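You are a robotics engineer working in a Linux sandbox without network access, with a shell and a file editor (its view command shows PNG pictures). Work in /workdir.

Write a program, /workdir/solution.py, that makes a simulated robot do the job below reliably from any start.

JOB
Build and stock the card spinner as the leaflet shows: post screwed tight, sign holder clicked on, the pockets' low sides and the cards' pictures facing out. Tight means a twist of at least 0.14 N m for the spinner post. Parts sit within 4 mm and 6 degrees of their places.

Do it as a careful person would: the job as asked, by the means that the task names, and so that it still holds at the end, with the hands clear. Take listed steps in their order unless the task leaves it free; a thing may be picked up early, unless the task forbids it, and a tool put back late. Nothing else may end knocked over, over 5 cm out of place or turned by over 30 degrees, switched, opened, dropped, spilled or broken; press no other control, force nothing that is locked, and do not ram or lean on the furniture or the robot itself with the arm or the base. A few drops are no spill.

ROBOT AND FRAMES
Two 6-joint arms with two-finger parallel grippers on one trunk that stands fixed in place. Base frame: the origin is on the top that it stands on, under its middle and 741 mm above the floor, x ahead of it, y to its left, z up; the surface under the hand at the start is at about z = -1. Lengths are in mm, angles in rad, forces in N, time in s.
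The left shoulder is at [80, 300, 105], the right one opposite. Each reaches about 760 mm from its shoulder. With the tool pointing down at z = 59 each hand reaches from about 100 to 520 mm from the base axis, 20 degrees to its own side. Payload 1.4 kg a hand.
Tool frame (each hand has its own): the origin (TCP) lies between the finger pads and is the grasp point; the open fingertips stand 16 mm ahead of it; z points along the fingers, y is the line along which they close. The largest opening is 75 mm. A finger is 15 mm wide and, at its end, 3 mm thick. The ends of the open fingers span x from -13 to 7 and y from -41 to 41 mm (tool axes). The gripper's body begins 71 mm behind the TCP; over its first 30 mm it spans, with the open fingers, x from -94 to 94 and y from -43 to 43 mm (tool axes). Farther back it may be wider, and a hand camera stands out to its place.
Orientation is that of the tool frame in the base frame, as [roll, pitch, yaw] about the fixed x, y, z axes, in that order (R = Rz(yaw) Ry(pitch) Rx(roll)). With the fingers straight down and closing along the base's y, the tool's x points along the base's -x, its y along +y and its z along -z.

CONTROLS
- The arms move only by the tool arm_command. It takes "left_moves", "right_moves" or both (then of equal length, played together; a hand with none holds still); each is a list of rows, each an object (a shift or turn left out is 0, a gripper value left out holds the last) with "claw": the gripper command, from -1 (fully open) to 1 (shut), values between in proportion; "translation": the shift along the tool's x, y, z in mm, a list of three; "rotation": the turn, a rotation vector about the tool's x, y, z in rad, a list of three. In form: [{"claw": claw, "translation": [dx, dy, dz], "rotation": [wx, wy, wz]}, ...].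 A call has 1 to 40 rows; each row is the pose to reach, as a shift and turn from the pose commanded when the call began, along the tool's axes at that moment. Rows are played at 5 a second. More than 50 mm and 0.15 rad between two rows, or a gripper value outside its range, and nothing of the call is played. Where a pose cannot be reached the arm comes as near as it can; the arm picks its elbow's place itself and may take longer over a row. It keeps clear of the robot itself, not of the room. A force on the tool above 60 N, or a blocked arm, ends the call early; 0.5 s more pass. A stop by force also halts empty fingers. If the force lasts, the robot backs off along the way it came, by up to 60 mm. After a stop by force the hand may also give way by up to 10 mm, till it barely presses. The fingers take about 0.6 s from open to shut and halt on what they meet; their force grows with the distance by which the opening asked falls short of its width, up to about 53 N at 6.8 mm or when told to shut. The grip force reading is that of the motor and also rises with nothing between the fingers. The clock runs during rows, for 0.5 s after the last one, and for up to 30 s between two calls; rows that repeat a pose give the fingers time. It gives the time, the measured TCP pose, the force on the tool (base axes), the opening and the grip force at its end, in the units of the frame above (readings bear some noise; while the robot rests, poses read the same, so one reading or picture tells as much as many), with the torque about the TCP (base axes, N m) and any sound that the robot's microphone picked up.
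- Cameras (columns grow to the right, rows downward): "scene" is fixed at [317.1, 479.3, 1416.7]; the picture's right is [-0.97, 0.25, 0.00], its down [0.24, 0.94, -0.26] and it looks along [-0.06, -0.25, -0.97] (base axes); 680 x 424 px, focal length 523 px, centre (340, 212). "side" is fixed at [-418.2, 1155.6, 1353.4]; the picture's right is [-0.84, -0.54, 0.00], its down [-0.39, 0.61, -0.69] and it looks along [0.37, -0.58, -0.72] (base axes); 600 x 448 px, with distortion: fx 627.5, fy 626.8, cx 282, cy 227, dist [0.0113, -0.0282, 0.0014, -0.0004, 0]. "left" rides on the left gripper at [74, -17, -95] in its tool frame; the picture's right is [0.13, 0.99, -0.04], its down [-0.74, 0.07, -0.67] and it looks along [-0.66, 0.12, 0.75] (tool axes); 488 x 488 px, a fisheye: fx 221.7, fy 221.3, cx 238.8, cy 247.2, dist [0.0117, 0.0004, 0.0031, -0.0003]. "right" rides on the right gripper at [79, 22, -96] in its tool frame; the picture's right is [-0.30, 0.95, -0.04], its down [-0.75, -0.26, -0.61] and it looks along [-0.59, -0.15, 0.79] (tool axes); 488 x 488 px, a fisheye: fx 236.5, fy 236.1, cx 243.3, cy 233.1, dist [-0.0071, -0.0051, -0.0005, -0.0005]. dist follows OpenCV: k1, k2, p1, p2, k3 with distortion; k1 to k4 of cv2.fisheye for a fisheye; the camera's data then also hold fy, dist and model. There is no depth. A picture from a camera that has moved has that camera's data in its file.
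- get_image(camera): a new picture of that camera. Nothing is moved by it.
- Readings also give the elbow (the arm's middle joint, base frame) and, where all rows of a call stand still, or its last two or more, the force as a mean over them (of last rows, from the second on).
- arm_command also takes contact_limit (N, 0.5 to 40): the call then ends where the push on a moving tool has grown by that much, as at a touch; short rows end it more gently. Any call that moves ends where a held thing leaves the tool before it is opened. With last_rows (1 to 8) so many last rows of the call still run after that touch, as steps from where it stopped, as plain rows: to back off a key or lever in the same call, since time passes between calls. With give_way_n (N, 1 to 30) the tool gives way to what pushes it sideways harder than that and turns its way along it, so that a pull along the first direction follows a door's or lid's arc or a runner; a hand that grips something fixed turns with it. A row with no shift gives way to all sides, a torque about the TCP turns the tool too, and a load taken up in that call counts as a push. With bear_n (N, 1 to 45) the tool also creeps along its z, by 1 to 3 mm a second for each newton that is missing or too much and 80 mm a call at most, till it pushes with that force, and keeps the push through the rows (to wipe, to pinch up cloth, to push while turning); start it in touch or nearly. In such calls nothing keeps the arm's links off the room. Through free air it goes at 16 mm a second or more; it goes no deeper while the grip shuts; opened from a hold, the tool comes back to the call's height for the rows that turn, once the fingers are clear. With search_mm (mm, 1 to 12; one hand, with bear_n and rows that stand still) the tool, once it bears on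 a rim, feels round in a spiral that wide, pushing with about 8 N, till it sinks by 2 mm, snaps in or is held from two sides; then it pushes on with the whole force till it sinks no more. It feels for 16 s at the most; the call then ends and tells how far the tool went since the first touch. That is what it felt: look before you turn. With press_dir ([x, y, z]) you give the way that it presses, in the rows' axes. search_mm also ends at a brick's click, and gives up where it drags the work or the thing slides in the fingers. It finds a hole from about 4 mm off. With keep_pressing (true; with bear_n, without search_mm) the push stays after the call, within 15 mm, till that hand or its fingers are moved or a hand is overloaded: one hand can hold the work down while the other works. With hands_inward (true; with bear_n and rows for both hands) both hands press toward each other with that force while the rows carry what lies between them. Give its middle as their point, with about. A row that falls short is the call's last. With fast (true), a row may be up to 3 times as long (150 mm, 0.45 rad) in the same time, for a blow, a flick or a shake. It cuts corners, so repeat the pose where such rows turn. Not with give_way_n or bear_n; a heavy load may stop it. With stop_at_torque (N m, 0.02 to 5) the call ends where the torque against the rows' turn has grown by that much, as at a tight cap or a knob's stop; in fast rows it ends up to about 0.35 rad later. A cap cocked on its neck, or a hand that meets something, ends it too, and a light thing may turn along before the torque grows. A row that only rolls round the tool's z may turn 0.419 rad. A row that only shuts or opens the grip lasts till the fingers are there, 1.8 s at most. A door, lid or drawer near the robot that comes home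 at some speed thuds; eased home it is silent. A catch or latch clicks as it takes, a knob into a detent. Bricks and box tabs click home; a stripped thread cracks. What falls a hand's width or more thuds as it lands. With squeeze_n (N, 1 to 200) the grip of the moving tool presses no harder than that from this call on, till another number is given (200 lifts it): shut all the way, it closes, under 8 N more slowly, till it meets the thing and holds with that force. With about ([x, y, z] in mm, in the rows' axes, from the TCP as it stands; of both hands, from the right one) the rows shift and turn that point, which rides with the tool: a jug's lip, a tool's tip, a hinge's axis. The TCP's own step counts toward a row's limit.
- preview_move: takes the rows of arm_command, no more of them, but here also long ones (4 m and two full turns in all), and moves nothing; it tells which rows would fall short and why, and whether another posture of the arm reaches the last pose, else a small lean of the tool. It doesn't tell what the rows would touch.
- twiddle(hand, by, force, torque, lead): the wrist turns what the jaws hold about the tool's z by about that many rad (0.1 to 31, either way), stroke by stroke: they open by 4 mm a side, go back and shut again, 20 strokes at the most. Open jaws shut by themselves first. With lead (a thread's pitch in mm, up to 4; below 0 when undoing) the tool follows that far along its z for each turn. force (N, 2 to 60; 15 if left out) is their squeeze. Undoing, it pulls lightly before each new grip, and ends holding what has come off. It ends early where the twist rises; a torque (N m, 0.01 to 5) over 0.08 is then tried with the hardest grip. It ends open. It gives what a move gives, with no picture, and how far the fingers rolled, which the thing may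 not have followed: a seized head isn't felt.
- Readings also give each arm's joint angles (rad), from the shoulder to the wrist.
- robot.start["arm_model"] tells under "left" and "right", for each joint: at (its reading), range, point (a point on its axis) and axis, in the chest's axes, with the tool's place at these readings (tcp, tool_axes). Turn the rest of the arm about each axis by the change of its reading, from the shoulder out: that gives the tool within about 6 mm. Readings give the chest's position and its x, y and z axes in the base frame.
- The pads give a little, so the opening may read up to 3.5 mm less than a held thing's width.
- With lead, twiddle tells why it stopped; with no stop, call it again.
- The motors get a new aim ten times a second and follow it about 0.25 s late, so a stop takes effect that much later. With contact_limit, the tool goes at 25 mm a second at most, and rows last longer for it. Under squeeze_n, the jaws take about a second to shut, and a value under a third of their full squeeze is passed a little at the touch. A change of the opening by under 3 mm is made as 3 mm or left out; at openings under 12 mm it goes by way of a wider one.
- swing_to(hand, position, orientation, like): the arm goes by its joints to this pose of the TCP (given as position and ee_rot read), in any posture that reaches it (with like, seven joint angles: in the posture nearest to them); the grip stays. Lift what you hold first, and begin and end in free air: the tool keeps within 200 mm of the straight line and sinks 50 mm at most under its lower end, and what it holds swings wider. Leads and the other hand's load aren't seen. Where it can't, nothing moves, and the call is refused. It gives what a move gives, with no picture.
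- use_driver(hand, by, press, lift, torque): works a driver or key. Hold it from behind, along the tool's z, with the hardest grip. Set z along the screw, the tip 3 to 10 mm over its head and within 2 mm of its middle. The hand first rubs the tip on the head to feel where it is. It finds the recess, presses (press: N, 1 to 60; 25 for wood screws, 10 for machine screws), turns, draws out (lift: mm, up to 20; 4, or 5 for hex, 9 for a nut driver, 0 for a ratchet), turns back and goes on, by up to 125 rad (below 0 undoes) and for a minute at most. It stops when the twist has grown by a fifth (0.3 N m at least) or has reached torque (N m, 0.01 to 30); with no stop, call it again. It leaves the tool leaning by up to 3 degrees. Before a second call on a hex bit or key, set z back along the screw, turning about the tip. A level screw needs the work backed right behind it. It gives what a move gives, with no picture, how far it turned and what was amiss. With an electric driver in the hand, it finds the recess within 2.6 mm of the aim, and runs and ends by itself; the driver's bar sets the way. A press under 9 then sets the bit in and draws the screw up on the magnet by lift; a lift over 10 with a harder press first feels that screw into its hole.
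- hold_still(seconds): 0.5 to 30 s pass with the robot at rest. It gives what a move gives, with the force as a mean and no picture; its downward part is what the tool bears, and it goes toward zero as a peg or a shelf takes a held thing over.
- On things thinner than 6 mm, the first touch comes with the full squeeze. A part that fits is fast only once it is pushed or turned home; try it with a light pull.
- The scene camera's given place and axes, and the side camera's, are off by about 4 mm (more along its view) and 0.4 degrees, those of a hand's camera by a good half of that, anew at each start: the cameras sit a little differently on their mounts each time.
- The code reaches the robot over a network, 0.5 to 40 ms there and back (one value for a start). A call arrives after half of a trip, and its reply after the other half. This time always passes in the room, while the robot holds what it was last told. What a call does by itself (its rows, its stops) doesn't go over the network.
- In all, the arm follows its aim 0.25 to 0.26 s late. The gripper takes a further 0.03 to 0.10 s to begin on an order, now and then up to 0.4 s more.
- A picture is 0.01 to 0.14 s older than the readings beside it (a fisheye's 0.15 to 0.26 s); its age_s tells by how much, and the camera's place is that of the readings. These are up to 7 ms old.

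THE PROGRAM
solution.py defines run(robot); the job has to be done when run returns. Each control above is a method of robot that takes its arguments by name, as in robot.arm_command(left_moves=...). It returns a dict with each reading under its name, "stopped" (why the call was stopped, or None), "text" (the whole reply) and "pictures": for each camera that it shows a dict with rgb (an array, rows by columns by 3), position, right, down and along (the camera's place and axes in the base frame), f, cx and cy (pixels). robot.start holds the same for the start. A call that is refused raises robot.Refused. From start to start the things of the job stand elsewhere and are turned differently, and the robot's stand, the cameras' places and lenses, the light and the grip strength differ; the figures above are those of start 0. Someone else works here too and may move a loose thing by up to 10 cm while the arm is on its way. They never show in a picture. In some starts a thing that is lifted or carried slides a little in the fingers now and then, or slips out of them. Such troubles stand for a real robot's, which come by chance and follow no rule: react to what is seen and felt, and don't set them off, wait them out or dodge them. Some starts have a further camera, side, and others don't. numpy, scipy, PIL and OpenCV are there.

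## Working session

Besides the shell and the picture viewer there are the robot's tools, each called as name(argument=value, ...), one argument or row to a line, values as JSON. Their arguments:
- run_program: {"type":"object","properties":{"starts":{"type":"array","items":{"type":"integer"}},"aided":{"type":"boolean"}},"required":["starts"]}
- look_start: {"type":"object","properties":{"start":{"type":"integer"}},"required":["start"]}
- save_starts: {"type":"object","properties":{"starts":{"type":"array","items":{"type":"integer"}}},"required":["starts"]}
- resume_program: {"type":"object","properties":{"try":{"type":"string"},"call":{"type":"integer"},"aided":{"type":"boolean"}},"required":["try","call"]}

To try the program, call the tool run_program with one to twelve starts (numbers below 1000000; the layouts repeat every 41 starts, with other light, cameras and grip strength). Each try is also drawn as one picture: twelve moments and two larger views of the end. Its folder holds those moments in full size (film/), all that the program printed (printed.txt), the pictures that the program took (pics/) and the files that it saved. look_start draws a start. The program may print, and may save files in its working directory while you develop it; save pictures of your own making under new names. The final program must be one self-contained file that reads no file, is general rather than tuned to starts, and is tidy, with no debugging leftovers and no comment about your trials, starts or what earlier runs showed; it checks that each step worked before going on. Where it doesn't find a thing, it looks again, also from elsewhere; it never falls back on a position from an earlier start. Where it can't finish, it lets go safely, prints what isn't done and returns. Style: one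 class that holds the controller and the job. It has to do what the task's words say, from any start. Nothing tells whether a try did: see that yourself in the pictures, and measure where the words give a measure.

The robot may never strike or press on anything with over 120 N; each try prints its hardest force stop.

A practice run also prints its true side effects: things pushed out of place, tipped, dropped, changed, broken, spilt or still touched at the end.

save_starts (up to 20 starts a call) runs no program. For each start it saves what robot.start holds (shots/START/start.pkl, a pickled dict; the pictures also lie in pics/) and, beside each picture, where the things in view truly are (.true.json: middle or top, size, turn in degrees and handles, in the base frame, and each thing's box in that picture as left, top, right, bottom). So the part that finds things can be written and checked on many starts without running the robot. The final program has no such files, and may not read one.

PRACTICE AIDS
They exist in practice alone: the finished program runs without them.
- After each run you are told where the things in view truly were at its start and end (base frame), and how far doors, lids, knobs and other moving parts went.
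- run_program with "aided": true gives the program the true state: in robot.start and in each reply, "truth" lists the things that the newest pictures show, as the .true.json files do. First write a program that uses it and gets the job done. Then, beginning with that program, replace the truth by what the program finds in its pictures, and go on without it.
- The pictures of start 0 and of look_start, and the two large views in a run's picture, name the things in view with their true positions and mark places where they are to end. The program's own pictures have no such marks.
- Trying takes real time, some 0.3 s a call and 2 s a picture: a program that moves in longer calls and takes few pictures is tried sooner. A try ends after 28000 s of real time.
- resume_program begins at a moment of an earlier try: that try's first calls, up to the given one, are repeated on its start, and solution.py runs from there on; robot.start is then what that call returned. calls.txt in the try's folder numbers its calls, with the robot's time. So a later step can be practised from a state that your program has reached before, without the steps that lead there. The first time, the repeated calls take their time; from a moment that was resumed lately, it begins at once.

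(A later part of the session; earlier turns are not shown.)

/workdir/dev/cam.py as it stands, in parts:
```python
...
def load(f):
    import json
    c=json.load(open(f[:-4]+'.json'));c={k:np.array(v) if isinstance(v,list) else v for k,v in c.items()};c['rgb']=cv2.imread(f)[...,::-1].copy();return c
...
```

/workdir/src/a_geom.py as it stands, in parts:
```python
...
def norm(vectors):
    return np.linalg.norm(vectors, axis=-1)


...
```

run_program(
  starts=[287,331,334,335,337,338,340,341,342,343],
  aided=true,
)

```text
start 287: the program ran to its end; ended at 2086 s after 1277 calls; force stops 0; side effects: none; picture: runs/050_start287/film.png
truly, at the start (base frame, mm): thrust bearing middle [223.0, 329.0, 13.0], turned -27.0 degrees; spinner turntable middle [300.0, 475.0, 27.0], turned 118.0 degrees; oval sign middle [396.0, 327.0, 40.0], turned 86.0 degrees; card pocket middle [241.0, -55.0, 42.0], turned 90.0 degrees; sleeved greeting middle [245.0, -168.0, 75.0], turned -90.0 degrees; card pocket middle [287.0, -55.0, 42.0], turned 90.0 degrees; sleeved greeting middle [291.0, -168.0, 75.0], turned -90.0 degrees; card pocket middle [334.0, -55.0, 42.0], turned 90.0 degrees; sleeved greeting middle [338.0, -168.0, 75.0], turned -90.0 degrees; card pocket middle [380.0, -55.0, 42.0], turned 90.0 degrees; sleeved greeting middle [384.0, -168.0, 75.0], turned -90.0 degrees; card pocket middle [427.0, -55.0, 42.0], turned 90.0 degrees; sleeved greeting middle [431.0, -168.0, 75.0], turned -90.0 degrees; spinner post middle [331.0, 315.0, 66.0], turned 41.0 degrees; sign holder middle [279.0, 331.0, 22.0], turned 70.0 degrees; spinner foot middle [379.0, 178.0, 42.0], turned -99.0 degrees
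truly, at the end (base frame, mm): thrust bearing middle [379.0, 177.0, 25.0], turned 76.0 degrees; spinner turntable middle [380.0, 177.0, 48.0], turned 93.0 degrees; oval sign middle [379.0, 178.0, 225.0], turned 165.0 degrees; card pocket middle [400.0, 253.0, 71.0], turned 165.0 degrees; sleeved greeting middle [458.0, 182.0, 108.0], turned 93.0 degrees; card pocket middle [314.0, 220.0, 71.0], turned -123.0 degrees; sleeved greeting middle [400.0, 253.0, 108.0], turned 164.0 degrees; card pocket middle [458.0, 181.0, 71.0], turned 93.0 degrees; sleeved greeting middle [408.0, 103.0, 108.0], turned 21.0 degrees; card pocket middle [408.0, 104.0, 71.0], turned 21.0 degrees; sleeved greeting middle [319.0, 128.0, 108.0], turned -51.0 degrees; card pocket middle [319.0, 128.0, 71.0], turned -51.0 degrees; sleeved greeting middle [313.0, 219.0, 108.0], turned -123.0 degrees; spinner post middle [379.0, 178.0, 130.0], turned 90.0 degrees; sign holder middle [379.0, 178.0, 195.0], turned 29.0 degrees; tea towel middle [317.0, -440.0, 20.0], its own corners [[330.0, -567.0, 0.0], [369.0, -425.0, 1.0], [284.0, -351.0, 0.0], [228.0, -516.0, 0.0]], 22% lying open
The spinner is built and stocked.

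start 331: the program ran to its end; ended at 723 s after 451 calls; force stops 0; side effects: none; picture: runs/050_start331/film.png
truly, at the start (base frame, mm): thrust bearing middle [216.0, 315.0, 6.0], turned 152.0 degrees; spinner turntable middle [276.0, 454.0, 19.0], turned -16.0 degrees; oval sign middle [385.0, 343.0, 30.0], turned 114.0 degrees; card pocket middle [248.0, -52.0, 32.0], turned 93.0 degrees; sleeved greeting middle [256.0, -156.0, 63.0], turned -87.0 degrees; card pocket middle [291.0, -50.0, 32.0], turned 93.0 degrees; sleeved greeting middle [299.0, -154.0, 63.0], turned -87.0 degrees; card pocket middle [333.0, -48.0, 32.0], turned 93.0 degrees; sleeved greeting middle [342.0, -152.0, 63.0], turned -87.0 degrees; card pocket middle [376.0, -46.0, 32.0], turned 93.0 degrees; sleeved greeting middle [384.0, -150.0, 63.0], turned -87.0 degrees; card pocket middle [418.0, -44.0, 32.0], turned 93.0 degrees; sleeved greeting middle [427.0, -148.0, 63.0], turned -87.0 degrees; spinner post middle [325.0, 316.0, 55.0], turned 153.0 degrees; sign holder middle [267.0, 321.0, 14.0], turned -103.0 degrees; spinner foot middle [372.0, 209.0, 32.0], turned -67.0 degrees
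truly, at the end (base frame, mm): thrust bearing middle [379.0, 194.0, 16.0], turned 28.0 degrees; spinner turntable middle [379.0, 194.0, 38.0], turned 112.0 degrees; oval sign middle [384.0, 343.0, 30.0], turned 114.0 degrees; card pocket middle [248.0, -52.0, 32.0], turned 93.0 degrees; sleeved greeting middle [256.0, -156.0, 63.0], turned -87.0 degrees; card pocket middle [291.0, -50.0, 32.0], turned 93.0 degrees; sleeved greeting middle [299.0, -154.0, 63.0], turned -87.0 degrees; card pocket middle [333.0, -48.0, 32.0], turned 93.0 degrees; sleeved greeting middle [342.0, -152.0, 63.0], turned -87.0 degrees; card pocket middle [376.0, -46.0, 32.0], turned 93.0 degrees; sleeved greeting middle [384.0, -150.0, 63.0], turned -87.0 degrees; card pocket middle [418.0, -44.0, 32.0], turned 93.0 degrees; sleeved greeting middle [427.0, -148.0, 63.0], turned -87.0 degrees; spinner post middle [379.0, 194.0, 113.0], turned 176.0 degrees; sign holder middle [267.0, 321.0, 14.0], turned -103.0 degrees; tea towel middle [337.0, -424.0, 14.0], its own corners [[353.0, -551.0, -7.0], [388.0, -407.0, -5.0], [301.0, -336.0, -7.0], [250.0, -503.0, -7.0]], 22% lying open
Looking again: the foot is no longer where it was.
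Stopping: a part does not go home.
Not done: the post screwed tight, the pockets in their slots, the cards in the pockets, the holder clicked on, the sign in its holder.

start 334: the program ran to its end; ended at 1877 s after 1112 calls; force stops 0; side effects: none; picture: runs/050_start334/film.png
truly, at the start (base frame, mm): thrust bearing middle [141.0, 463.0, 4.0], turned 58.0 degrees; spinner turntable middle [175.0, 611.0, 17.0], turned -141.0 degrees; oval sign middle [303.0, 526.0, 29.0], turned -15.0 degrees; card pocket middle [201.0, 122.0, 31.0], turned 99.0 degrees; sleeved greeting middle [215.0, 18.0, 62.0], turned -81.0 degrees; card pocket middle [244.0, 129.0, 31.0], turned 99.0 degrees; sleeved greeting middle [258.0, 25.0, 62.0], turned -81.0 degrees; card pocket middle [286.0, 136.0, 31.0], turned 99.0 degrees; sleeved greeting middle [300.0, 32.0, 62.0], turned -81.0 degrees; card pocket middle [328.0, 143.0, 31.0], turned 99.0 degrees; sleeved greeting middle [342.0, 39.0, 62.0], turned -81.0 degrees; card pocket middle [371.0, 150.0, 31.0], turned 99.0 degrees; sleeved greeting middle [385.0, 46.0, 62.0], turned -81.0 degrees; spinner post middle [221.0, 495.0, 54.0], turned -84.0 degrees; sign holder middle [200.0, 464.0, 13.0], turned 8.0 degrees; tea towel middle [320.0, -265.0, 12.0], its own corners [[345.0, -391.0, -8.0], [370.0, -244.0, -7.0], [276.0, -180.0, -8.0], [239.0, -351.0, -8.0]], 22% lying open
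truly, at the end (base frame, mm): thrust bearing middle [297.0, 329.0, 15.0], turned -157.0 degrees; spinner turntable middle [297.0, 329.0, 37.0], turned 25.0 degrees; oval sign middle [297.0, 328.0, 200.0], turned 15.0 degrees; card pocket middle [310.0, 400.0, 58.0], turned 169.0 degrees; sleeved greeting middle [235.0, 364.0, 92.0], turned -118.0 degrees; card pocket middle [233.0, 364.0, 58.0], turned -118.0 degrees; sleeved greeting middle [310.0, 402.0, 92.0], turned 169.0 degrees; card pocket middle [328.0, 264.0, 58.0], turned 26.0 degrees; sleeved greeting middle [371.0, 339.0, 92.0], turned 97.0 degrees; card pocket middle [244.0, 279.0, 58.0], turned -46.0 degrees; sleeved greeting middle [328.0, 265.0, 92.0], turned 26.0 degrees; card pocket middle [369.0, 338.0, 58.0], turned 97.0 degrees; sleeved greeting middle [246.0, 279.0, 92.0], turned -46.0 degrees; spinner post middle [297.0, 329.0, 113.0], turned -151.0 degrees; sign holder middle [297.0, 329.0, 172.0], turned 68.0 degrees; tea towel middle [320.0, -265.0, 12.0], its own corners [[345.0, -391.0, -8.0], [370.0, -244.0, -7.0], [276.0, -180.0, -8.0], [239.0, -351.0, -8.0]], 22% lying open
The spinner is built and stocked.

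start 335: the program ran to its end; ended at 1914 s after 1096 calls; force stops 0; side effects: none; picture: runs/050_start335/film.png
truly, at the start (base frame, mm): thrust bearing middle [230.0, 341.0, 10.0], turned -104.0 degrees; spinner turntable middle [275.0, 500.0, 25.0], turned -89.0 degrees; oval sign middle [410.0, 396.0, 37.0], turned 121.0 degrees; card pocket middle [230.0, -19.0, 40.0], turned 94.0 degrees; sleeved greeting middle [235.0, -133.0, 73.0], turned -86.0 degrees; card pocket middle [277.0, -16.0, 40.0], turned 94.0 degrees; sleeved greeting middle [282.0, -129.0, 73.0], turned -86.0 degrees; card pocket middle [323.0, -12.0, 40.0], turned 94.0 degrees; sleeved greeting middle [328.0, -126.0, 73.0], turned -86.0 degrees; card pocket middle [370.0, -9.0, 40.0], turned 94.0 degrees; sleeved greeting middle [375.0, -123.0, 73.0], turned -86.0 degrees; card pocket middle [417.0, -6.0, 40.0], turned 94.0 degrees; sleeved greeting middle [422.0, -119.0, 73.0], turned -86.0 degrees; spinner post middle [327.0, 380.0, 64.0], turned 92.0 degrees; sign holder middle [284.0, 355.0, 20.0], turned 101.0 degrees; spinner foot middle [381.0, 148.0, 39.0], turned -87.0 degrees
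truly, at the end (base frame, mm): thrust bearing middle [380.0, 148.0, 22.0], turned -89.0 degrees; spinner turntable middle [380.0, 148.0, 46.0], turned -14.0 degrees; oval sign middle [381.0, 148.0, 223.0], turned 150.0 degrees; card pocket middle [302.0, 143.0, 68.0], turned -86.0 degrees; sleeved greeting middle [352.0, 225.0, 106.0], turned -159.0 degrees; card pocket middle [361.0, 72.0, 68.0], turned -14.0 degrees; sleeved greeting middle [301.0, 142.0, 106.0], turned -86.0 degrees; card pocket middle [447.0, 107.0, 68.0], turned 58.0 degrees; sleeved greeting middle [441.0, 199.0, 106.0], turned 130.0 degrees; card pocket middle [352.0, 222.0, 68.0], turned -159.0 degrees; sleeved greeting middle [447.0, 107.0, 106.0], turned 58.0 degrees; card pocket middle [441.0, 199.0, 68.0], turned 130.0 degrees; sleeved greeting middle [361.0, 71.0, 106.0], turned -14.0 degrees; spinner post middle [381.0, 148.0, 128.0], turned 0.0 degrees; sign holder middle [381.0, 148.0, 193.0], turned 43.0 degrees; tea towel middle [314.0, -421.0, 17.0], its own corners [[326.0, -549.0, -3.0], [366.0, -407.0, -2.0], [281.0, -332.0, -3.0], [225.0, -497.0, -3.0]], 22% lying open
The spinner is built and stocked.

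start 337: the program ran to its end; ended at 2094 s after 1254 calls; force stops 0; side effects: none; picture: runs/050_start337/film.png
truly, at the start (base frame, mm): thrust bearing middle [276.0, 298.0, 9.0], turned 36.0 degrees; spinner turntable middle [372.0, 431.0, 23.0], turned 86.0 degrees; oval sign middle [430.0, 285.0, 36.0], turned 108.0 degrees; card pocket middle [221.0, -46.0, 38.0], turned -101.0 degrees; sleeved greeting middle [204.0, -158.0, 71.0], turned -100.0 degrees; card pocket middle [266.0, -55.0, 38.0], turned -102.0 degrees; sleeved greeting middle [249.0, -166.0, 71.0], turned -100.0 degrees; card pocket middle [312.0, -63.0, 38.0], turned 78.0 degrees; sleeved greeting middle [295.0, -174.0, 71.0], turned -100.0 degrees; card pocket middle [357.0, -72.0, 38.0], turned 80.0 degrees; sleeved greeting middle [340.0, -183.0, 71.0], turned -100.0 degrees; card pocket middle [403.0, -80.0, 38.0], turned 80.0 degrees; sleeved greeting middle [386.0, -191.0, 71.0], turned -100.0 degrees; spinner post middle [376.0, 268.0, 62.0], turned -104.0 degrees; sign holder middle [332.0, 293.0, 18.0], turned 45.0 degrees; turntable board middle [368.0, 395.0, 7.0], turned -96.0 degrees
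truly, at the end (base frame, mm): thrust bearing middle [389.0, 91.0, 20.0], turned -53.0 degrees; spinner turntable middle [390.0, 91.0, 44.0], turned -44.0 degrees; oval sign middle [390.0, 90.0, 219.0], turned 150.0 degrees; card pocket middle [319.0, 125.0, 66.0], turned -116.0 degrees; sleeved greeting middle [399.0, 170.0, 104.0], turned 174.0 degrees; card pocket middle [336.0, 34.0, 66.0], turned -44.0 degrees; sleeved greeting middle [319.0, 125.0, 104.0], turned -115.0 degrees; card pocket middle [400.0, 168.0, 66.0], turned 173.0 degrees; sleeved greeting middle [336.0, 33.0, 104.0], turned -44.0 degrees; card pocket middle [466.0, 105.0, 66.0], turned 100.0 degrees; sleeved greeting middle [427.0, 22.0, 104.0], turned 29.0 degrees; card pocket middle [426.0, 22.0, 66.0], turned 28.0 degrees; sleeved greeting middle [465.0, 105.0, 104.0], turned 100.0 degrees; spinner post middle [389.0, 90.0, 126.0], turned -26.0 degrees; sign holder middle [389.0, 90.0, 189.0], turned 15.0 degrees; tea towel middle [213.0, -451.0, 16.0], its own corners [[199.0, -578.0, -5.0], [267.0, -447.0, -3.0], [199.0, -357.0, -5.0], [111.0, -507.0, -5.0]], 22% lying open
The spinner is built and stocked.

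start 338: the program ran to its end; ended at 2124 s after 1223 calls; force stops 0; side effects: none; picture: runs/050_start338/film.png
truly, at the start (base frame, mm): thrust bearing middle [208.0, 77.0, 14.0], turned -67.0 degrees; spinner turntable middle [262.0, 226.0, 27.0], turned -74.0 degrees; oval sign middle [382.0, 106.0, 39.0], turned -75.0 degrees; card pocket middle [286.0, -292.0, 42.0], turned -81.0 degrees; sleeved greeting middle [297.0, -400.0, 73.0], turned -82.0 degrees; card pocket middle [330.0, -286.0, 42.0], turned 98.0 degrees; sleeved greeting middle [341.0, -394.0, 73.0], turned -82.0 degrees; card pocket middle [374.0, -280.0, 42.0], turned 98.0 degrees; sleeved greeting middle [385.0, -388.0, 73.0], turned -82.0 degrees; card pocket middle [418.0, -274.0, 42.0], turned 98.0 degrees; sleeved greeting middle [430.0, -382.0, 73.0], turned -82.0 degrees; card pocket middle [463.0, -268.0, 42.0], turned 98.0 degrees; sleeved greeting middle [474.0, -376.0, 73.0], turned -82.0 degrees; spinner post middle [314.0, 96.0, 65.0], turned 179.0 degrees; sign holder middle [275.0, 71.0, 23.0], turned -61.0 degrees; turntable board middle [268.0, 191.0, 11.0], turned -80.0 degrees
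truly, at the end (base frame, mm): thrust bearing middle [346.0, -45.0, 25.0], turned 85.0 degrees; spinner turntable middle [345.0, -44.0, 47.0], turned -133.0 degrees; oval sign middle [345.0, -44.0, 217.0], turned -45.0 degrees; card pocket middle [420.0, -53.0, 69.0], turned 83.0 degrees; sleeved greeting middle [289.0, 6.0, 105.0], turned -133.0 degrees; card pocket middle [282.0, -80.0, 69.0], turned -61.0 degrees; sleeved greeting middle [286.0, -79.0, 105.0], turned -61.0 degrees; card pocket middle [360.0, -118.0, 69.0], turned 11.0 degrees; sleeved greeting middle [377.0, 25.0, 105.0], turned 155.0 degrees; card pocket middle [290.0, 7.0, 69.0], turned -133.0 degrees; sleeved greeting middle [420.0, -54.0, 105.0], turned 84.0 degrees; card pocket middle [376.0, 24.0, 69.0], turned 155.0 degrees; sleeved greeting middle [358.0, -118.0, 105.0], turned 12.0 degrees; spinner post middle [345.0, -44.0, 126.0], turned 12.0 degrees; sign holder middle [345.0, -44.0, 188.0], turned -62.0 degrees; yellow t-shirt middle [166.0, 498.0, 29.0], its own corners (two of the hem, then the upper outer ends) [[175.0, 549.0, 1.0], [184.0, 484.0, 1.0], [204.0, 419.0, 1.0], [115.0, 553.0, 1.0]], the middle of its top edge [163.0, 441.0, 22.0], 20% lying open
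The spinner is built and stocked.

start 340: the program ran to its end; ended at 1830 s after 1069 calls; force stops 0; side effects: none; picture: runs/050_start340/film.png
truly, at the start (base frame, mm): thrust bearing middle [156.0, 454.0, 5.0], turned 146.0 degrees; spinner turntable middle [204.0, 590.0, 18.0], turned -136.0 degrees; oval sign middle [311.0, 467.0, 29.0], turned -25.0 degrees; card pocket middle [213.0, 85.0, 31.0], turned 97.0 degrees; sleeved greeting middle [228.0, -13.0, 60.0], turned -83.0 degrees; card pocket middle [254.0, 90.0, 31.0], turned 97.0 degrees; sleeved greeting middle [269.0, -8.0, 60.0], turned -83.0 degrees; card pocket middle [294.0, 95.0, 31.0], turned 97.0 degrees; sleeved greeting middle [309.0, -3.0, 60.0], turned -83.0 degrees; card pocket middle [335.0, 100.0, 31.0], turned 97.0 degrees; sleeved greeting middle [350.0, 2.0, 60.0], turned -83.0 degrees; card pocket middle [375.0, 105.0, 31.0], turned 97.0 degrees; sleeved greeting middle [390.0, 7.0, 60.0], turned -83.0 degrees; spinner post middle [247.0, 484.0, 52.0], turned -7.0 degrees; sign holder middle [204.0, 463.0, 14.0], turned 66.0 degrees; tea towel middle [319.0, -300.0, 14.0], its own corners [[341.0, -426.0, -6.0], [369.0, -280.0, -5.0], [278.0, -213.0, -6.0], [236.0, -383.0, -6.0]], 22% lying open
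truly, at the end (base frame, mm): thrust bearing middle [319.0, 256.0, 16.0], turned 40.0 degrees; spinner turntable middle [320.0, 257.0, 36.0], turned -57.0 degrees; oval sign middle [320.0, 257.0, 191.0], turned -15.0 degrees; card pocket middle [262.0, 220.0, 56.0], turned -57.0 degrees; sleeved greeting middle [345.0, 324.0, 89.0], turned 159.0 degrees; card pocket middle [266.0, 301.0, 56.0], turned -129.0 degrees; sleeved greeting middle [265.0, 303.0, 89.0], turned -129.0 degrees; card pocket middle [344.0, 322.0, 56.0], turned 159.0 degrees; sleeved greeting middle [391.0, 254.0, 89.0], turned 87.0 degrees; card pocket middle [337.0, 191.0, 56.0], turned 15.0 degrees; sleeved greeting middle [337.0, 189.0, 89.0], turned 15.0 degrees; card pocket middle [388.0, 254.0, 56.0], turned 87.0 degrees; sleeved greeting middle [262.0, 220.0, 89.0], turned -57.0 degrees; spinner post middle [319.0, 257.0, 108.0], turned 4.0 degrees; sign holder middle [319.0, 257.0, 165.0], turned -9.0 degrees; tea towel middle [319.0, -300.0, 14.0], its own corners [[341.0, -426.0, -6.0], [369.0, -280.0, -5.0], [278.0, -213.0, -6.0], [236.0, -383.0, -6.0]], 22% lying open
The spinner is built and stocked.

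start 341: the program ran to its end; ended at 2033 s after 1185 calls; force stops 0; side effects: none; picture: runs/050_start341/film.png
truly, at the start (base frame, mm): thrust bearing middle [250.0, 302.0, 11.0], turned -146.0 degrees; spinner turntable middle [336.0, 425.0, 24.0], turned -59.0 degrees; oval sign middle [413.0, 308.0, 36.0], turned 93.0 degrees; card pocket middle [215.0, -62.0, 38.0], turned 85.0 degrees; sleeved greeting middle [210.0, -165.0, 68.0], turned -95.0 degrees; card pocket middle [258.0, -65.0, 38.0], turned 85.0 degrees; sleeved greeting middle [252.0, -169.0, 68.0], turned -95.0 degrees; card pocket middle [300.0, -69.0, 38.0], turned -96.0 degrees; sleeved greeting middle [295.0, -172.0, 68.0], turned -95.0 degrees; card pocket middle [343.0, -72.0, 38.0], turned 85.0 degrees; sleeved greeting middle [338.0, -176.0, 68.0], turned -95.0 degrees; card pocket middle [385.0, -76.0, 38.0], turned 85.0 degrees; sleeved greeting middle [380.0, -179.0, 68.0], turned -95.0 degrees; spinner post middle [365.0, 293.0, 60.0], turned -20.0 degrees; sign holder middle [317.0, 295.0, 20.0], turned 43.0 degrees; turntable board middle [333.0, 391.0, 9.0], turned -95.0 degrees
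truly, at the end (base frame, mm): thrust bearing middle [367.0, 155.0, 22.0], turned 41.0 degrees; spinner turntable middle [367.0, 155.0, 43.0], turned 78.0 degrees; oval sign middle [367.0, 155.0, 205.0], turned 150.0 degrees; card pocket middle [403.0, 217.0, 64.0], turned 150.0 degrees; sleeved greeting middle [318.0, 210.0, 98.0], turned -137.0 degrees; card pocket middle [319.0, 209.0, 64.0], turned -137.0 degrees; sleeved greeting middle [405.0, 219.0, 98.0], turned 150.0 degrees; card pocket middle [302.0, 126.0, 64.0], turned -66.0 degrees; sleeved greeting middle [301.0, 126.0, 98.0], turned -66.0 degrees; card pocket middle [437.0, 140.0, 64.0], turned 78.0 degrees; sleeved greeting middle [375.0, 81.0, 98.0], turned 6.0 degrees; card pocket middle [374.0, 84.0, 64.0], turned 6.0 degrees; sleeved greeting middle [439.0, 139.0, 98.0], turned 78.0 degrees; spinner post middle [367.0, 155.0, 118.0], turned 171.0 degrees; sign holder middle [367.0, 155.0, 177.0], turned 57.0 degrees; tea towel middle [229.0, -467.0, 19.0], its own corners [[221.0, -594.0, -1.0], [283.0, -460.0, 0.0], [210.0, -373.0, -1.0], [129.0, -528.0, -1.0]], 22% lying open
Looking again: the holder is no longer where it was.
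The spinner is built and stocked.

start 342: the program ran to its end; ended at 1975 s after 1158 calls; force stops 0; side effects: none; picture: runs/050_start342/film.png
truly, at the start (base frame, mm): thrust bearing middle [224.0, 325.0, 12.0], turned 170.0 degrees; spinner turntable middle [307.0, 456.0, 26.0], turned -91.0 degrees; oval sign middle [394.0, 337.0, 38.0], turned 95.0 degrees; card pocket middle [214.0, -43.0, 40.0], turned 79.0 degrees; sleeved greeting middle [191.0, -147.0, 71.0], turned -101.0 degrees; card pocket middle [257.0, -51.0, 40.0], turned 79.0 degrees; sleeved greeting middle [234.0, -155.0, 71.0], turned -101.0 degrees; card pocket middle [300.0, -59.0, 40.0], turned 79.0 degrees; sleeved greeting middle [277.0, -164.0, 71.0], turned -101.0 degrees; card pocket middle [344.0, -67.0, 40.0], turned 79.0 degrees; sleeved greeting middle [320.0, -172.0, 71.0], turned -101.0 degrees; card pocket middle [387.0, -76.0, 40.0], turned 79.0 degrees; sleeved greeting middle [363.0, -180.0, 71.0], turned -101.0 degrees; spinner post middle [319.0, 337.0, 63.0], turned -49.0 degrees; sign holder middle [277.0, 322.0, 21.0], turned 22.0 degrees; turntable board middle [306.0, 421.0, 10.0], turned -92.0 degrees
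truly, at the end (base frame, mm): thrust bearing middle [341.0, 118.0, 23.0], turned -145.0 degrees; spinner turntable middle [341.0, 119.0, 46.0], turned 172.0 degrees; oval sign middle [341.0, 118.0, 212.0], turned 150.0 degrees; card pocket middle [351.0, 192.0, 67.0], turned 172.0 degrees; sleeved greeting middle [414.0, 133.0, 102.0], turned 100.0 degrees; card pocket middle [277.0, 150.0, 67.0], turned -116.0 degrees; sleeved greeting middle [352.0, 192.0, 102.0], turned 172.0 degrees; card pocket middle [414.0, 132.0, 67.0], turned 100.0 degrees; sleeved greeting middle [377.0, 54.0, 102.0], turned 28.0 degrees; card pocket middle [377.0, 53.0, 67.0], turned 29.0 degrees; sleeved greeting middle [288.0, 63.0, 102.0], turned -43.0 degrees; card pocket middle [290.0, 65.0, 67.0], turned -43.0 degrees; sleeved greeting middle [281.0, 148.0, 102.0], turned -116.0 degrees; spinner post middle [341.0, 119.0, 123.0], turned 61.0 degrees; sign holder middle [341.0, 119.0, 184.0], turned -38.0 degrees; tea towel middle [221.0, -441.0, 20.0], its own corners [[214.0, -569.0, 0.0], [274.0, -433.0, 1.0], [200.0, -347.0, 0.0], [121.0, -503.0, 0.0]], 22% lying open
The spinner is built and stocked.

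start 343: the program ran to its end; ended at 946 s after 595 calls; force stops 0; side effects: none; picture: runs/050_start343/film.png
truly, at the start (base frame, mm): thrust bearing middle [179.0, -160.0, 3.0], turned -127.0 degrees; spinner turntable middle [234.0, -23.0, 16.0], turned -108.0 degrees; oval sign middle [344.0, -132.0, 27.0], turned 91.0 degrees; card pocket middle [83.0, -510.0, 29.0], turned 77.0 degrees; sleeved greeting middle [57.0, -608.0, 59.0], turned -103.0 degrees; card pocket middle [124.0, -519.0, 29.0], turned 77.0 degrees; sleeved greeting middle [98.0, -617.0, 59.0], turned -103.0 degrees; card pocket middle [164.0, -529.0, 29.0], turned 77.0 degrees; sleeved greeting middle [139.0, -627.0, 59.0], turned -103.0 degrees; card pocket middle [205.0, -538.0, 29.0], turned 77.0 degrees; sleeved greeting middle [179.0, -636.0, 59.0], turned -103.0 degrees; card pocket middle [245.0, -548.0, 29.0], turned -102.0 degrees; sleeved greeting middle [220.0, -646.0, 59.0], turned -103.0 degrees; spinner post middle [278.0, -146.0, 51.0], turned -120.0 degrees; sign holder middle [246.0, -158.0, 12.0], turned 77.0 degrees; yellow t-shirt middle [318.0, 246.0, 19.0], its own corners (two of the hem, then the upper outer ends) [[348.0, 288.0, -8.0], [328.0, 226.0, -9.0], [319.0, 158.0, -9.0], [296.0, 318.0, -9.0]], the middle of its top edge [291.0, 196.0, 12.0], 20% lying open
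truly, at the end (base frame, mm): thrust bearing middle [260.0, -422.0, 14.0], turned -4.0 degrees; spinner turntable middle [260.0, -422.0, 35.0], turned -31.0 degrees; oval sign middle [344.0, -132.0, 27.0], turned 91.0 degrees; card pocket middle [83.0, -512.0, 29.0], turned 76.0 degrees; sleeved greeting middle [56.0, -610.0, 59.0], turned -104.0 degrees; card pocket middle [124.0, -522.0, 29.0], turned 76.0 degrees; sleeved greeting middle [96.0, -620.0, 59.0], turned -104.0 degrees; card pocket middle [164.0, -532.0, 29.0], turned 76.0 degrees; sleeved greeting middle [136.0, -630.0, 59.0], turned -104.0 degrees; card pocket middle [204.0, -544.0, 29.0], turned 76.0 degrees; sleeved greeting middle [177.0, -640.0, 59.0], turned -104.0 degrees; card pocket middle [245.0, -554.0, 29.0], turned -104.0 degrees; sleeved greeting middle [217.0, -650.0, 59.0], turned -104.0 degrees; spinner post middle [260.0, -422.0, 108.0], turned 73.0 degrees; sign holder middle [246.0, -158.0, 12.0], turned 77.0 degrees; yellow t-shirt middle [318.0, 246.0, 19.0], its own corners (two of the hem, then the upper outer ends) [[348.0, 288.0, -8.0], [328.0, 226.0, -9.0], [319.0, 158.0, -9.0], [296.0, 318.0, -9.0]], the middle of its top edge [291.0, 196.0, 12.0], 20% lying open
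Looking again: the foot is no longer where it was.
Stopping: a part does not go home.
Not done: the post screwed tight, the pockets in their slots, the cards in the pockets, the holder clicked on, the sign in its holder.
```

```bash
cd /workdir; dev/tt 050_start331 "TWIST|STANDING|MOVE post|DONE post|MISHAP|FOUND" 150 | tail -16; grep "^stack \[" runs/050_start331/trace.txt | tail -7 | cut -c1-170; echo; dev/tt 050_start343 "TWIST|STANDING|MOVE post|DONE post|MISHAP|FOUND" 150 | tail -26; grep "^stack \[" runs/050_start343/trace.txt | tail -10 | cut -c1-170
```

```text
TWIST 4 0.05 0.06 -0.03 0.04 0.1 0.05 0.07 0.08 0.05 0.01 0.01
STANDING 2.81 0.78 372 209 116.0 54 0 372 209 32.0 -67 0
TWIST 4 0.05 -0.05 0.07 0.01 0.07 0.03 0. 0.01 0.07 0.04 0.04
STANDING 2.38 1.2 372 209 115.0 -123 0 372 209 32.0 -67 0
TWIST 4 0.05 0. 0.01 0.08 0.08 0.1 0.12 0.12 -0.04 0.05 0.04
STANDING 2.01 1.57 372 209 115.0 58 0 372 209 32.0 -67 0
TWIST 4 0.05 0.04 0.11 0.11 0.11 0.1 0.04 0.04 0.07 0.05 -0.02
STANDING 1.47 2.11 373 209 114.0 -122 0 373 209 32.0 -67 0
TWIST 4 0.05 0.12 -0.04 0.05 0.07 0.08 0.06 0.09 0.12 0.05 0.04
STANDING 1.19 2.4 373 209 114.0 58 0 373 209 32.0 -67 0
TWIST 4 0.05 0.02 0.07 0.07 0.06 0.08 0.07 0.04 0.05 0.2 0.27
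STANDING 0.54 3.05 372 207 113.0 -118 0 372 207 32.0 -82 0
TWIST 10 0.05 0.21 0.27 0.22 0.29 0.24 0.3 0.37
STANDING 2.04 1.55 379 194 113.0 176 0 379 194 32.0 -148 0
MISHAP the foot is no longer where it was call 429
FOUND turntable 0.68 2253 6.1 -12.1 1.5 -0. 0. 11.1 err -3. 0.4 -2.9 yaw -0 tilt 0.0/0
stack [323, 325] [0.61 0.76] 0.76 583 moved [ 0.3 -0.1 -0.1 -0.3] err [-1.5 -0.8 -4.5] yaw -1 tilt 0.0/0
stack [342, 344] [0.61 0.76] 0.76 584 moved [ 0.   0.  -0.  -0.1] err [-1.4 -0.8 -4.5] yaw -1 tilt 0.0/0
stack [362, 364] [0.66 0.76] 0.76 585 moved [ 0.3 -0.3  0.1 -0. ] err [-2.1 -1.2 -4.4] yaw 0 tilt 0.0/0
stack [381, 383] [0.66 0.78] 0.78 585 moved [ 0.2 -0.1  0.1 -0.3] err [-1.9 -1.3 -4.3] yaw 0 tilt 0.0/0
stack [402, 404] [0.69 0.79] 0.79 583 moved [ -1.2  -1.2  -0.  -12.7] err [-2.2 -0.5 -4.3] yaw 0 tilt 0.0/0
stack [419, 421] [0.18 0.29] 0.29 577 moved [ 7.8  3.   0.1 24.6] err [-1.3 15.4 -4.2] yaw 13 tilt 0.0/0
stack [427, 429] [0.17 0.3 ] 0.29 585 moved [ 7.7  3.2 -0.1 -6.5] err [-1.5 15.6 -4.4] yaw -18 tilt 0.0/0

TWIST 4 0.04 0.05 0. 0.05 0.06 -0.02 0.02 0.03 0.02 0.04
STANDING 2.7 2.24 236 -384 111.0 -177 0 236 -384 29.0 -143 0
TWIST 4 0.04 -0.04 0.01 0.08 -0.01 0.06 0.08 0.05 0.01 0.05
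STANDING 2.16 2.79 236 -384 111.0 22 0 236 -384 29.0 -143 0
TWIST 4 0.04 -0.01 0.06 0.08 0.03 0.04 0.03 0.02 0.03 0.04
STANDING 2.13 2.81 236 -384 110.0 -144 0 236 -384 29.0 -144 0
TWIST 4 0.04 0.03 -0.01 0.03 0.02 0.04 0.02 0.01 0.06 0.04
STANDING 1.62 3.32 236 -384 110.0 59 0 236 -384 29.0 -144 0
TWIST 4 0.04 -0.02 0.02 0.06 0.03 0.01 0.06 0.08 0.03 0.03
STANDING 1.29 3.66 236 -385 109.0 -106 0 236 -385 29.0 -144 0
TWIST 4 0.04 0.02 0.01 0.05 0.06 0.08 0.06 0.09 0.03 0. 
STANDING 0.94 4.01 236 -385 109.0 93 0 236 -385 29.0 -144 0
TWIST 4 0.04 -0.03 0.03 0.05 0.04 0.02 0.03 0.05 0.03 -0.04
STANDING 0.55 4.4 236 -385 109.0 -66 0 236 -385 29.0 -144 0
TWIST 4 0.04 0.12 0.15 0.27 0.3 0.19 0.11 0.28 0.08 0.32
STANDING 0.16 4.78 231 -380 108.0 -110 0 231 -380 29.0 -159 0
TWIST 10 0.04 0.31 0.09 0.31 0.16 0.29 0. 0.24 0.4 0.15
STANDING 1.62 3.32 215 -366 108.0 -149 0 215 -366 29.0 161 0
TWIST 10 0.04 0.06 0.16 0.16 0.18 0.17 0.12 0.34 0.22 0.21
STANDING -4.8 9.75 260 -422 108.0 73 0 260 -422 29.0 23 0
TWIST 10 0.04 0. 0.02 0.02 0.02 0.04 0.09 0.03 -0.01 0. 
STANDING 7.96 -3.01 260 -422 108.0 73 0 260 -422 29.0 23 0
TWIST 10 0.04 -0.03 0.06 0.05 0.03 0.04 0.03 0.06 -0.01 0.03
STANDING 7.29 -2.34 260 -422 108.0 73 0 260 -422 29.0 23 0
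MISHAP the foot is no longer where it was call 573
FOUND turntable 0.54 2225 30.1 -42.7 -0.5 0. -0. -16.6 err -3.1 -1.1 -1.4 yaw 0 tilt 0.0/0
stack [407, 409] [0.71 0.63] 0.71 619 moved [0.  0.1 0.1 0. ] err [-4.1 -1.1 -1.1] yaw 0 tilt 0.0/0
stack [425, 427] [0.72 0.63] 0.72 619 moved [ 0.1  0.   0.1 -0. ] err [-4.  -1.1 -1. ] yaw 0 tilt 0.0/0
stack [443, 445] [0.72 0.65] 0.72 618 moved [ 0. -0.  0.  0.] err [-4.  -1.1 -1. ] yaw 0 tilt 0.0/0
stack [462, 464] [0.73 0.65] 0.73 617 moved [-0.1 -0.   0.  -0.1] err [-4.  -1.1 -1. ] yaw 0 tilt 0.0/0
stack [480, 482] [0.72 0.7 ] 0.72 610 moved [ -5.2   4.7   0.  -14.1] err [-4.3 -1.4 -0.9] yaw 0 tilt 0.0/0
stack [499, 501] [0.2  0.19] 0.2 589 moved [ 2.3 -2.7  0.1  1.3] err [ 14.1 -17.1  -0.9] yaw -34 tilt 0.0/0
stack [523, 525] [0.18 0.09] 0.18 600 moved [ 1.4 -3.7  0.1 21.7] err [-31.8  37.9  -0.8] yaw -33 tilt 0.0/0
stack [542, 544] [0.16 0.09] 0.16 618 moved [-2.5  0.7  0.1 14.6] err [-35.7  42.3  -0.9] yaw 32 tilt 0.0/0
stack [560, 562] [0.17 0.09] 0.17 619 moved [-2.6 -0.4  0.  14.4] err [-35.9  41.2  -0.9] yaw 32 tilt 0.0/0
stack [571, 573] [0.07 0.18] 0.18 612 moved [-0.4 -1.4  0.  16.7] err [-33.7  40.1  -0.9] yaw 34 tilt 0.0/0
```

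```bash
cd /workdir; dev/tt 050_start341 "MOVE holder|fit [0-9]* holder|MISHAP|FOUND|TRACE|PRESS" 170; cat > dev/t64.py <<'EOF'
import glob,pickle,sys
import numpy as np
from types import SimpleNamespace
np.set_printoptions(precision=2,suppress=True,linewidth=200)
for f in sorted(glob.glob('/workdir/runs/0[345]*/log.pkl')):
    try: d=pickle.load(open(f,'rb'))
    except Exception as e: continue
    T=[];prev=None
    for e in d['log']:
        if e[0].startswith('screw_on<'):
            q=e[2]
            if prev is not None and prev[0].startswith(('screw_on<','move_fingers<screw','glide<slide')) and 0.02<abs(q-prev[2]).max()<0.5: T.append(e[4][e[1]+'_torque'][2])
        prev=e
    if len(T)<50: continue
    T=np.array(T);fr=np.median(T[:50]);Z=[]
    for k in range(2,len(T)+1):
        ex=T[:k][:-25:-1]-np.median(T[:min(k,50)])-0.14
        Z.append((ex.cumsum()/np.sqrt(np.arange(len(ex))+1))[1:].max())
    Z=np.array(Z);k=int(np.argmax(Z>0.13))+2 if (Z>0.13).any() else len(T)
    print(f.split('/')[3],len(T),'stop',k,'sd %.3f'%T[:50].std(),'freemax %.2f'%Z[:max(k-14,1)].max(),(T[max(k-8,0):k]-fr))
EOF
python3 dev/t64.py
```

```text
fit 9 holder 14 share 0.51 679 d 0.2 0.3 0. 0. -0. -0. err -3.5 1.9 -3.6 tilt 0.0/0
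MOVE holder left 0.67 to post pitch 32 0. 0. 17. swivel 0 call 1041 t 1787.5
fit 163 holder 1044 share 0.16 72 d 1.6 1.5 -0. -0. 0. 0. err 4.1 3.4 -3.6 tilt 0.0/0
MISHAP the holder is no longer where it was call 1044
TRACE turntable 0.53
FOUND turntable 0.53 2092 -1.1 0.4 -1.6 0. -0. -0.2 err -3.5 1.9 -3.7 yaw 0 tilt 0.0/0
TRACE holder 0.59 0.59
FOUND holder 0.59 200 -7.3 0.3 2. 0.4 -0.7 0. err -4.9 2.1 -1.6 tilt 0.9/0
MOVE holder left 0.62 to post pitch 32 0. 0. 17. swivel 0 call 1083 t 1868.1
fit 164 holder 1086 share 0.46 72 d 0.8 0.5 -0.1 -0. 0. -0. err -3.9 2.7 -1.6 tilt 0.0/0
fit 165 holder 1099 1101 share 0.6 106 d 0.1 0.4 0.2 -0. 0.8 0. err -4. 2.1 -2.5 tilt 0.4/0
fit 166 holder 1099 1101 share 0.37 0.48 0.61 0.47 0.26 0.38 0.5 0.6 0.48 0.35 0.33 0.45 0.6 0.48 0.35 0.26 0.24 0.28 0.25 0.24 0.24 0.21 0.23 0.24 0.26 0.18 0.15 0.13 0.
fit 167 holder 1110 1112 share 0.54 111 d -0. 0.5 -0.2 -0. 0.4 0. err -3.7 2.5 -1.8 tilt 0.3/1
fit 168 holder 1110 1112 share 0.26 0.45 0.54 0.47 0.37 0.41 0.48 0.54 0.46 0.36 0.33 0.43 0.54 0.43 0.38 0.22 0.27 0.27 0.22 0.28 0.2 0.18 0.21 0.17 0.27 0.24 0.18 0.16 
PRESS 42 -0.56 6.9 -9.18 {snap}
fit 169 holder 1140 1142 share 0.56 144 d 0.1 -0. -0. 0.2 0.3 0. err -3.7 1.9 -2.1 tilt 0.4/0
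fit 170 holder 1140 1142 share 0.56 0.29 144 d 0. 0. -5. 0.2 0.4 0. err -3.7 1.9 -2. tilt 0.4/0
031_start168 96 stop 91 sd 0.030 freemax -0.11 [0.18 0.13 0.17 0.08 0.19 0.19 0.25 0.2 ]
031_start186 86 stop 84 sd 0.027 freemax -0.13 [-0.02 -0.02  0.    0.    0.    0.02  0.09  0.41]
031_start192 86 stop 85 sd 0.028 freemax -0.14 [-0.04 -0.05 -0.05  0.04  0.    0.08  0.13  0.39]
031_start200 115 stop 100 sd 0.034 freemax -0.13 [0.   0.   0.02 0.   0.09 0.02 0.25 0.24]
039_start191 66 stop 65 sd 0.031 freemax -0.16 [ 0.   -0.03 -0.01  0.1   0.18  0.05  0.23  0.35]
041_start206 94 stop 94 sd 0.037 freemax -0.11 [-0.02 -0.06 -0.01 -0.01  0.04  0.09  0.35  0.42]
041_start210 92 stop 92 sd 0.028 freemax -0.13 [ 0.01  0.01 -0.02  0.02  0.04  0.18  0.28  0.25]
041_start232 89 stop 78 sd 0.032 freemax -0.13 [ 0.   -0.01  0.05  0.02  0.07  0.15  0.23  0.25]
041_start235 98 stop 79 sd 0.025 freemax -0.14 [0.03 0.03 0.01 0.04 0.18 0.18 0.18 0.28]
041_start238 105 stop 104 sd 0.022 freemax -0.14 [0.24 0.13 0.19 0.17 0.19 0.15 0.18 0.34]
041_start239 87 stop 87 sd 0.028 freemax -0.11 [-0.1   0.02  0.03  0.03  0.23  0.15  0.26  0.29]
041_start241 100 stop 99 sd 0.035 freemax -0.13 [ 0.    0.    0.03 -0.04 -0.04  0.06  0.23  0.3 ]
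043_start210 96 stop 92 sd 0.034 freemax -0.13 [ 0.01 -0.01 -0.01  0.04 -0.02  0.16  0.21  0.36]
043_start232 89 stop 83 sd 0.038 freemax -0.12 [0.12 0.11 0.08 0.03 0.14 0.21 0.26 0.27]
043_start241 100 stop 99 sd 0.041 freemax -0.13 [ 0.01 -0.02  0.04  0.01  0.05  0.08  0.2   0.28]
043_start245 73 stop 72 sd 0.036 freemax -0.13 [ 0.05  0.03 -0.03 -0.04 -0.02  0.01  0.12  0.44]
043_start248 91 stop 91 sd 0.030 freemax -0.13 [-0.01 -0.01  0.03 -0.03  0.    0.01  0.13  0.5 ]
043_start262 97 stop 95 sd 0.032 freemax -0.12 [0.01 0.15 0.29 0.15 0.19 0.14 0.2  0.25]
043_start274 85 stop 85 sd 0.029 freemax -0.11 [ 0.01 -0.04 -0.02  0.   -0.03  0.02  0.12  0.54]
049_start245 73 stop 73 sd 0.031 freemax -0.11 [ 0.03  0.03 -0.02 -0.01  0.04  0.05  0.21  0.49]
049_start273 87 stop 78 sd 0.032 freemax -0.13 [ 0.    0.01 -0.01  0.05  0.08  0.12  0.29  0.18]
049_start287 282 stop 101 sd 0.032 freemax -0.11 [-0.04  0.03  0.15  0.16  0.15  0.08  0.19  0.33]
049_start288 93 stop 92 sd 0.028 freemax -0.13 [-0.04  0.01 -0.03 -0.02  0.04  0.01  0.06  0.43]
049_start303 90 stop 90 sd 0.034 freemax -0.14 [ 0.01  0.02 -0.06 -0.04  0.    0.    0.25  0.32]
049_start307 99 stop 99 sd 0.042 freemax -0.13 [ 0.02 -0.05 -0.04  0.03  0.    0.    0.18  0.55]
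049_start317 81 stop 78 sd 0.026 freemax -0.13 [ 0.02  0.03 -0.04  0.    0.04  0.07  0.2   0.4 ]
049_start326 87 stop 86 sd 0.034 freemax -0.13 [-0.04 -0.02 -0.04  0.    0.04  0.01  0.14  0.34]
050_start287 124 stop 101 sd 0.032 freemax -0.13 [0.03 0.03 0.13 0.3  0.13 0.13 0.22 0.35]
050_start331 83 stop 80 sd 0.040 freemax -0.10 [-0.01  0.    0.15  0.22  0.16  0.22  0.17  0.24]
050_start334 102 stop 102 sd 0.033 freemax -0.13 [-0.01  0.    0.2   0.14  0.14  0.16  0.26  0.25]
050_start335 100 stop 85 sd 0.031 freemax -0.13 [-0.01  0.03  0.05  0.08  0.05  0.06  0.22  0.34]
050_start337 97 stop 96 sd 0.032 freemax -0.11 [ 0.02 -0.03 -0.02  0.01  0.    0.14  0.29  0.3 ]
050_start338 89 stop 87 sd 0.030 freemax -0.13 [0.   0.01 0.03 0.02 0.17 0.23 0.19 0.29]
050_start340 78 stop 74 sd 0.033 freemax -0.11 [ 0.01 -0.01 -0.02  0.11  0.05  0.08  0.24  0.29]
050_start341 83 stop 72 sd 0.030 freemax -0.16 [ 0.03  0.04 -0.04 -0.02  0.16  0.26  0.13  0.26]
050_start342 73 stop 73 sd 0.034 freemax -0.13 [-0.02  0.03 -0.04 -0.03 -0.04  0.08  0.34  0.39]
050_start343 139 stop 98 sd 0.036 freemax -0.14 [-0.01  0.01 -0.01 -0.08  0.08  0.11  0.24  0.27]
```

```bash
cd /workdir; cat > dev/t65.py <<'EOF'
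"""unintended shifts of small things before they are taken"""
import glob,pickle,sys,re
import numpy as np
from types import SimpleNamespace
N={'bearing':'thrust bearing','post':'spinner post','holder':'sign holder','sign':'oval sign','turntable':'spinner turntable','rack':'pocket rack','board':'turntable board'}
for f in sorted(sum([glob.glob(f'/workdir/runs/{r}*/log.pkl') for r in sys.argv[1:]],[])):
    d=pickle.load(open(f,'rb'));L=[l for l in open(f[:-7]+'trace.txt') if l.startswith('MOVE')]
    M=[(l.split()[1],int(re.search(r'call (\d+)',l)[1])) for l in L]
    for k,n in N.items():
        end=min([c for m,c in M if m==k]+[1e9])+4;prev=None
        for v in d['views']:
            for t in v['truth'] or []:
                if t['name']==n and v['call']<=end:
                    if prev and np.linalg.norm(np.subtract(t['centre'],prev[1]))>2.1: print(f.split('/')[3],k,prev,v['call'],t['centre'],[m for m in M if m[1]<prev[0]][-1:],[m for m in M if prev[0]<=m[1]<v['call']])
                    prev=(v['call'],t['centre'])
EOF
python3 dev/t65.py 04 05
```

```text
041_start206 board (178, [366.0, 433.0, 8.0]) 233 [364.0, 432.0, 8.0] [('turntable', 175)] [('post', 230)]
043_start210 sign (1081, [422.0, 53.0, 42.0]) 1092 [424.0, 52.0, 42.0] [('holder', 1078)] []
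044_start245 sign (1058, [194.0, 572.0, 33.0]) 1078 [209.0, 386.0, 200.0] [] []
044_start245 sign (1078, [209.0, 386.0, 200.0]) 1082 [211.0, 386.0, 203.0] [] []
044_start245 sign (1082, [211.0, 386.0, 203.0]) 1086 [213.0, 387.0, 204.0] [] []
045_start245 sign (1058, [194.0, 572.0, 33.0]) 1083 [220.0, 388.0, 205.0] [] []
049_start326 sign (1137, [373.0, 212.0, 37.0]) 1149 [370.0, 212.0, 37.0] [('holder', 1081)] []
050_start337 holder (192, [332.0, 293.0, 18.0]) 202 [329.0, 292.0, 18.0] [('turntable', 189)] []
050_start337 sign (192, [430.0, 285.0, 36.0]) 202 [428.0, 286.0, 36.0] [('turntable', 189)] []
050_start337 board (192, [368.0, 395.0, 7.0]) 261 [364.0, 395.0, 7.0] [('turntable', 189)] [('post', 258)]
050_start338 holder (243, [275.0, 71.0, 23.0]) 253 [273.0, 69.0, 23.0] [('post', 240)] []
050_start338 sign (243, [382.0, 106.0, 39.0]) 253 [381.0, 104.0, 39.0] [('post', 240)] []
050_start338 board (188, [268.0, 191.0, 11.0]) 556 [267.0, 189.0, 11.0] [('turntable', 185)] [('post', 240), ('pocket', 498), ('pocket', 542)]
050_start341 holder (244, [317.0, 295.0, 20.0]) 254 [311.0, 295.0, 20.0] [('post', 241)] []
050_start341 sign (244, [413.0, 308.0, 36.0]) 254 [406.0, 306.0, 36.0] [('post', 241)] []
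050_start341 board (244, [333.0, 391.0, 9.0]) 860 [329.0, 391.0, 9.0] [('post', 241)] [('pocket', 484), ('pocket', 531), ('pocket', 575), ('pocket', 617), ('pocket', 688), ('card', 742), ('card', 799), ('card', 844)]
```

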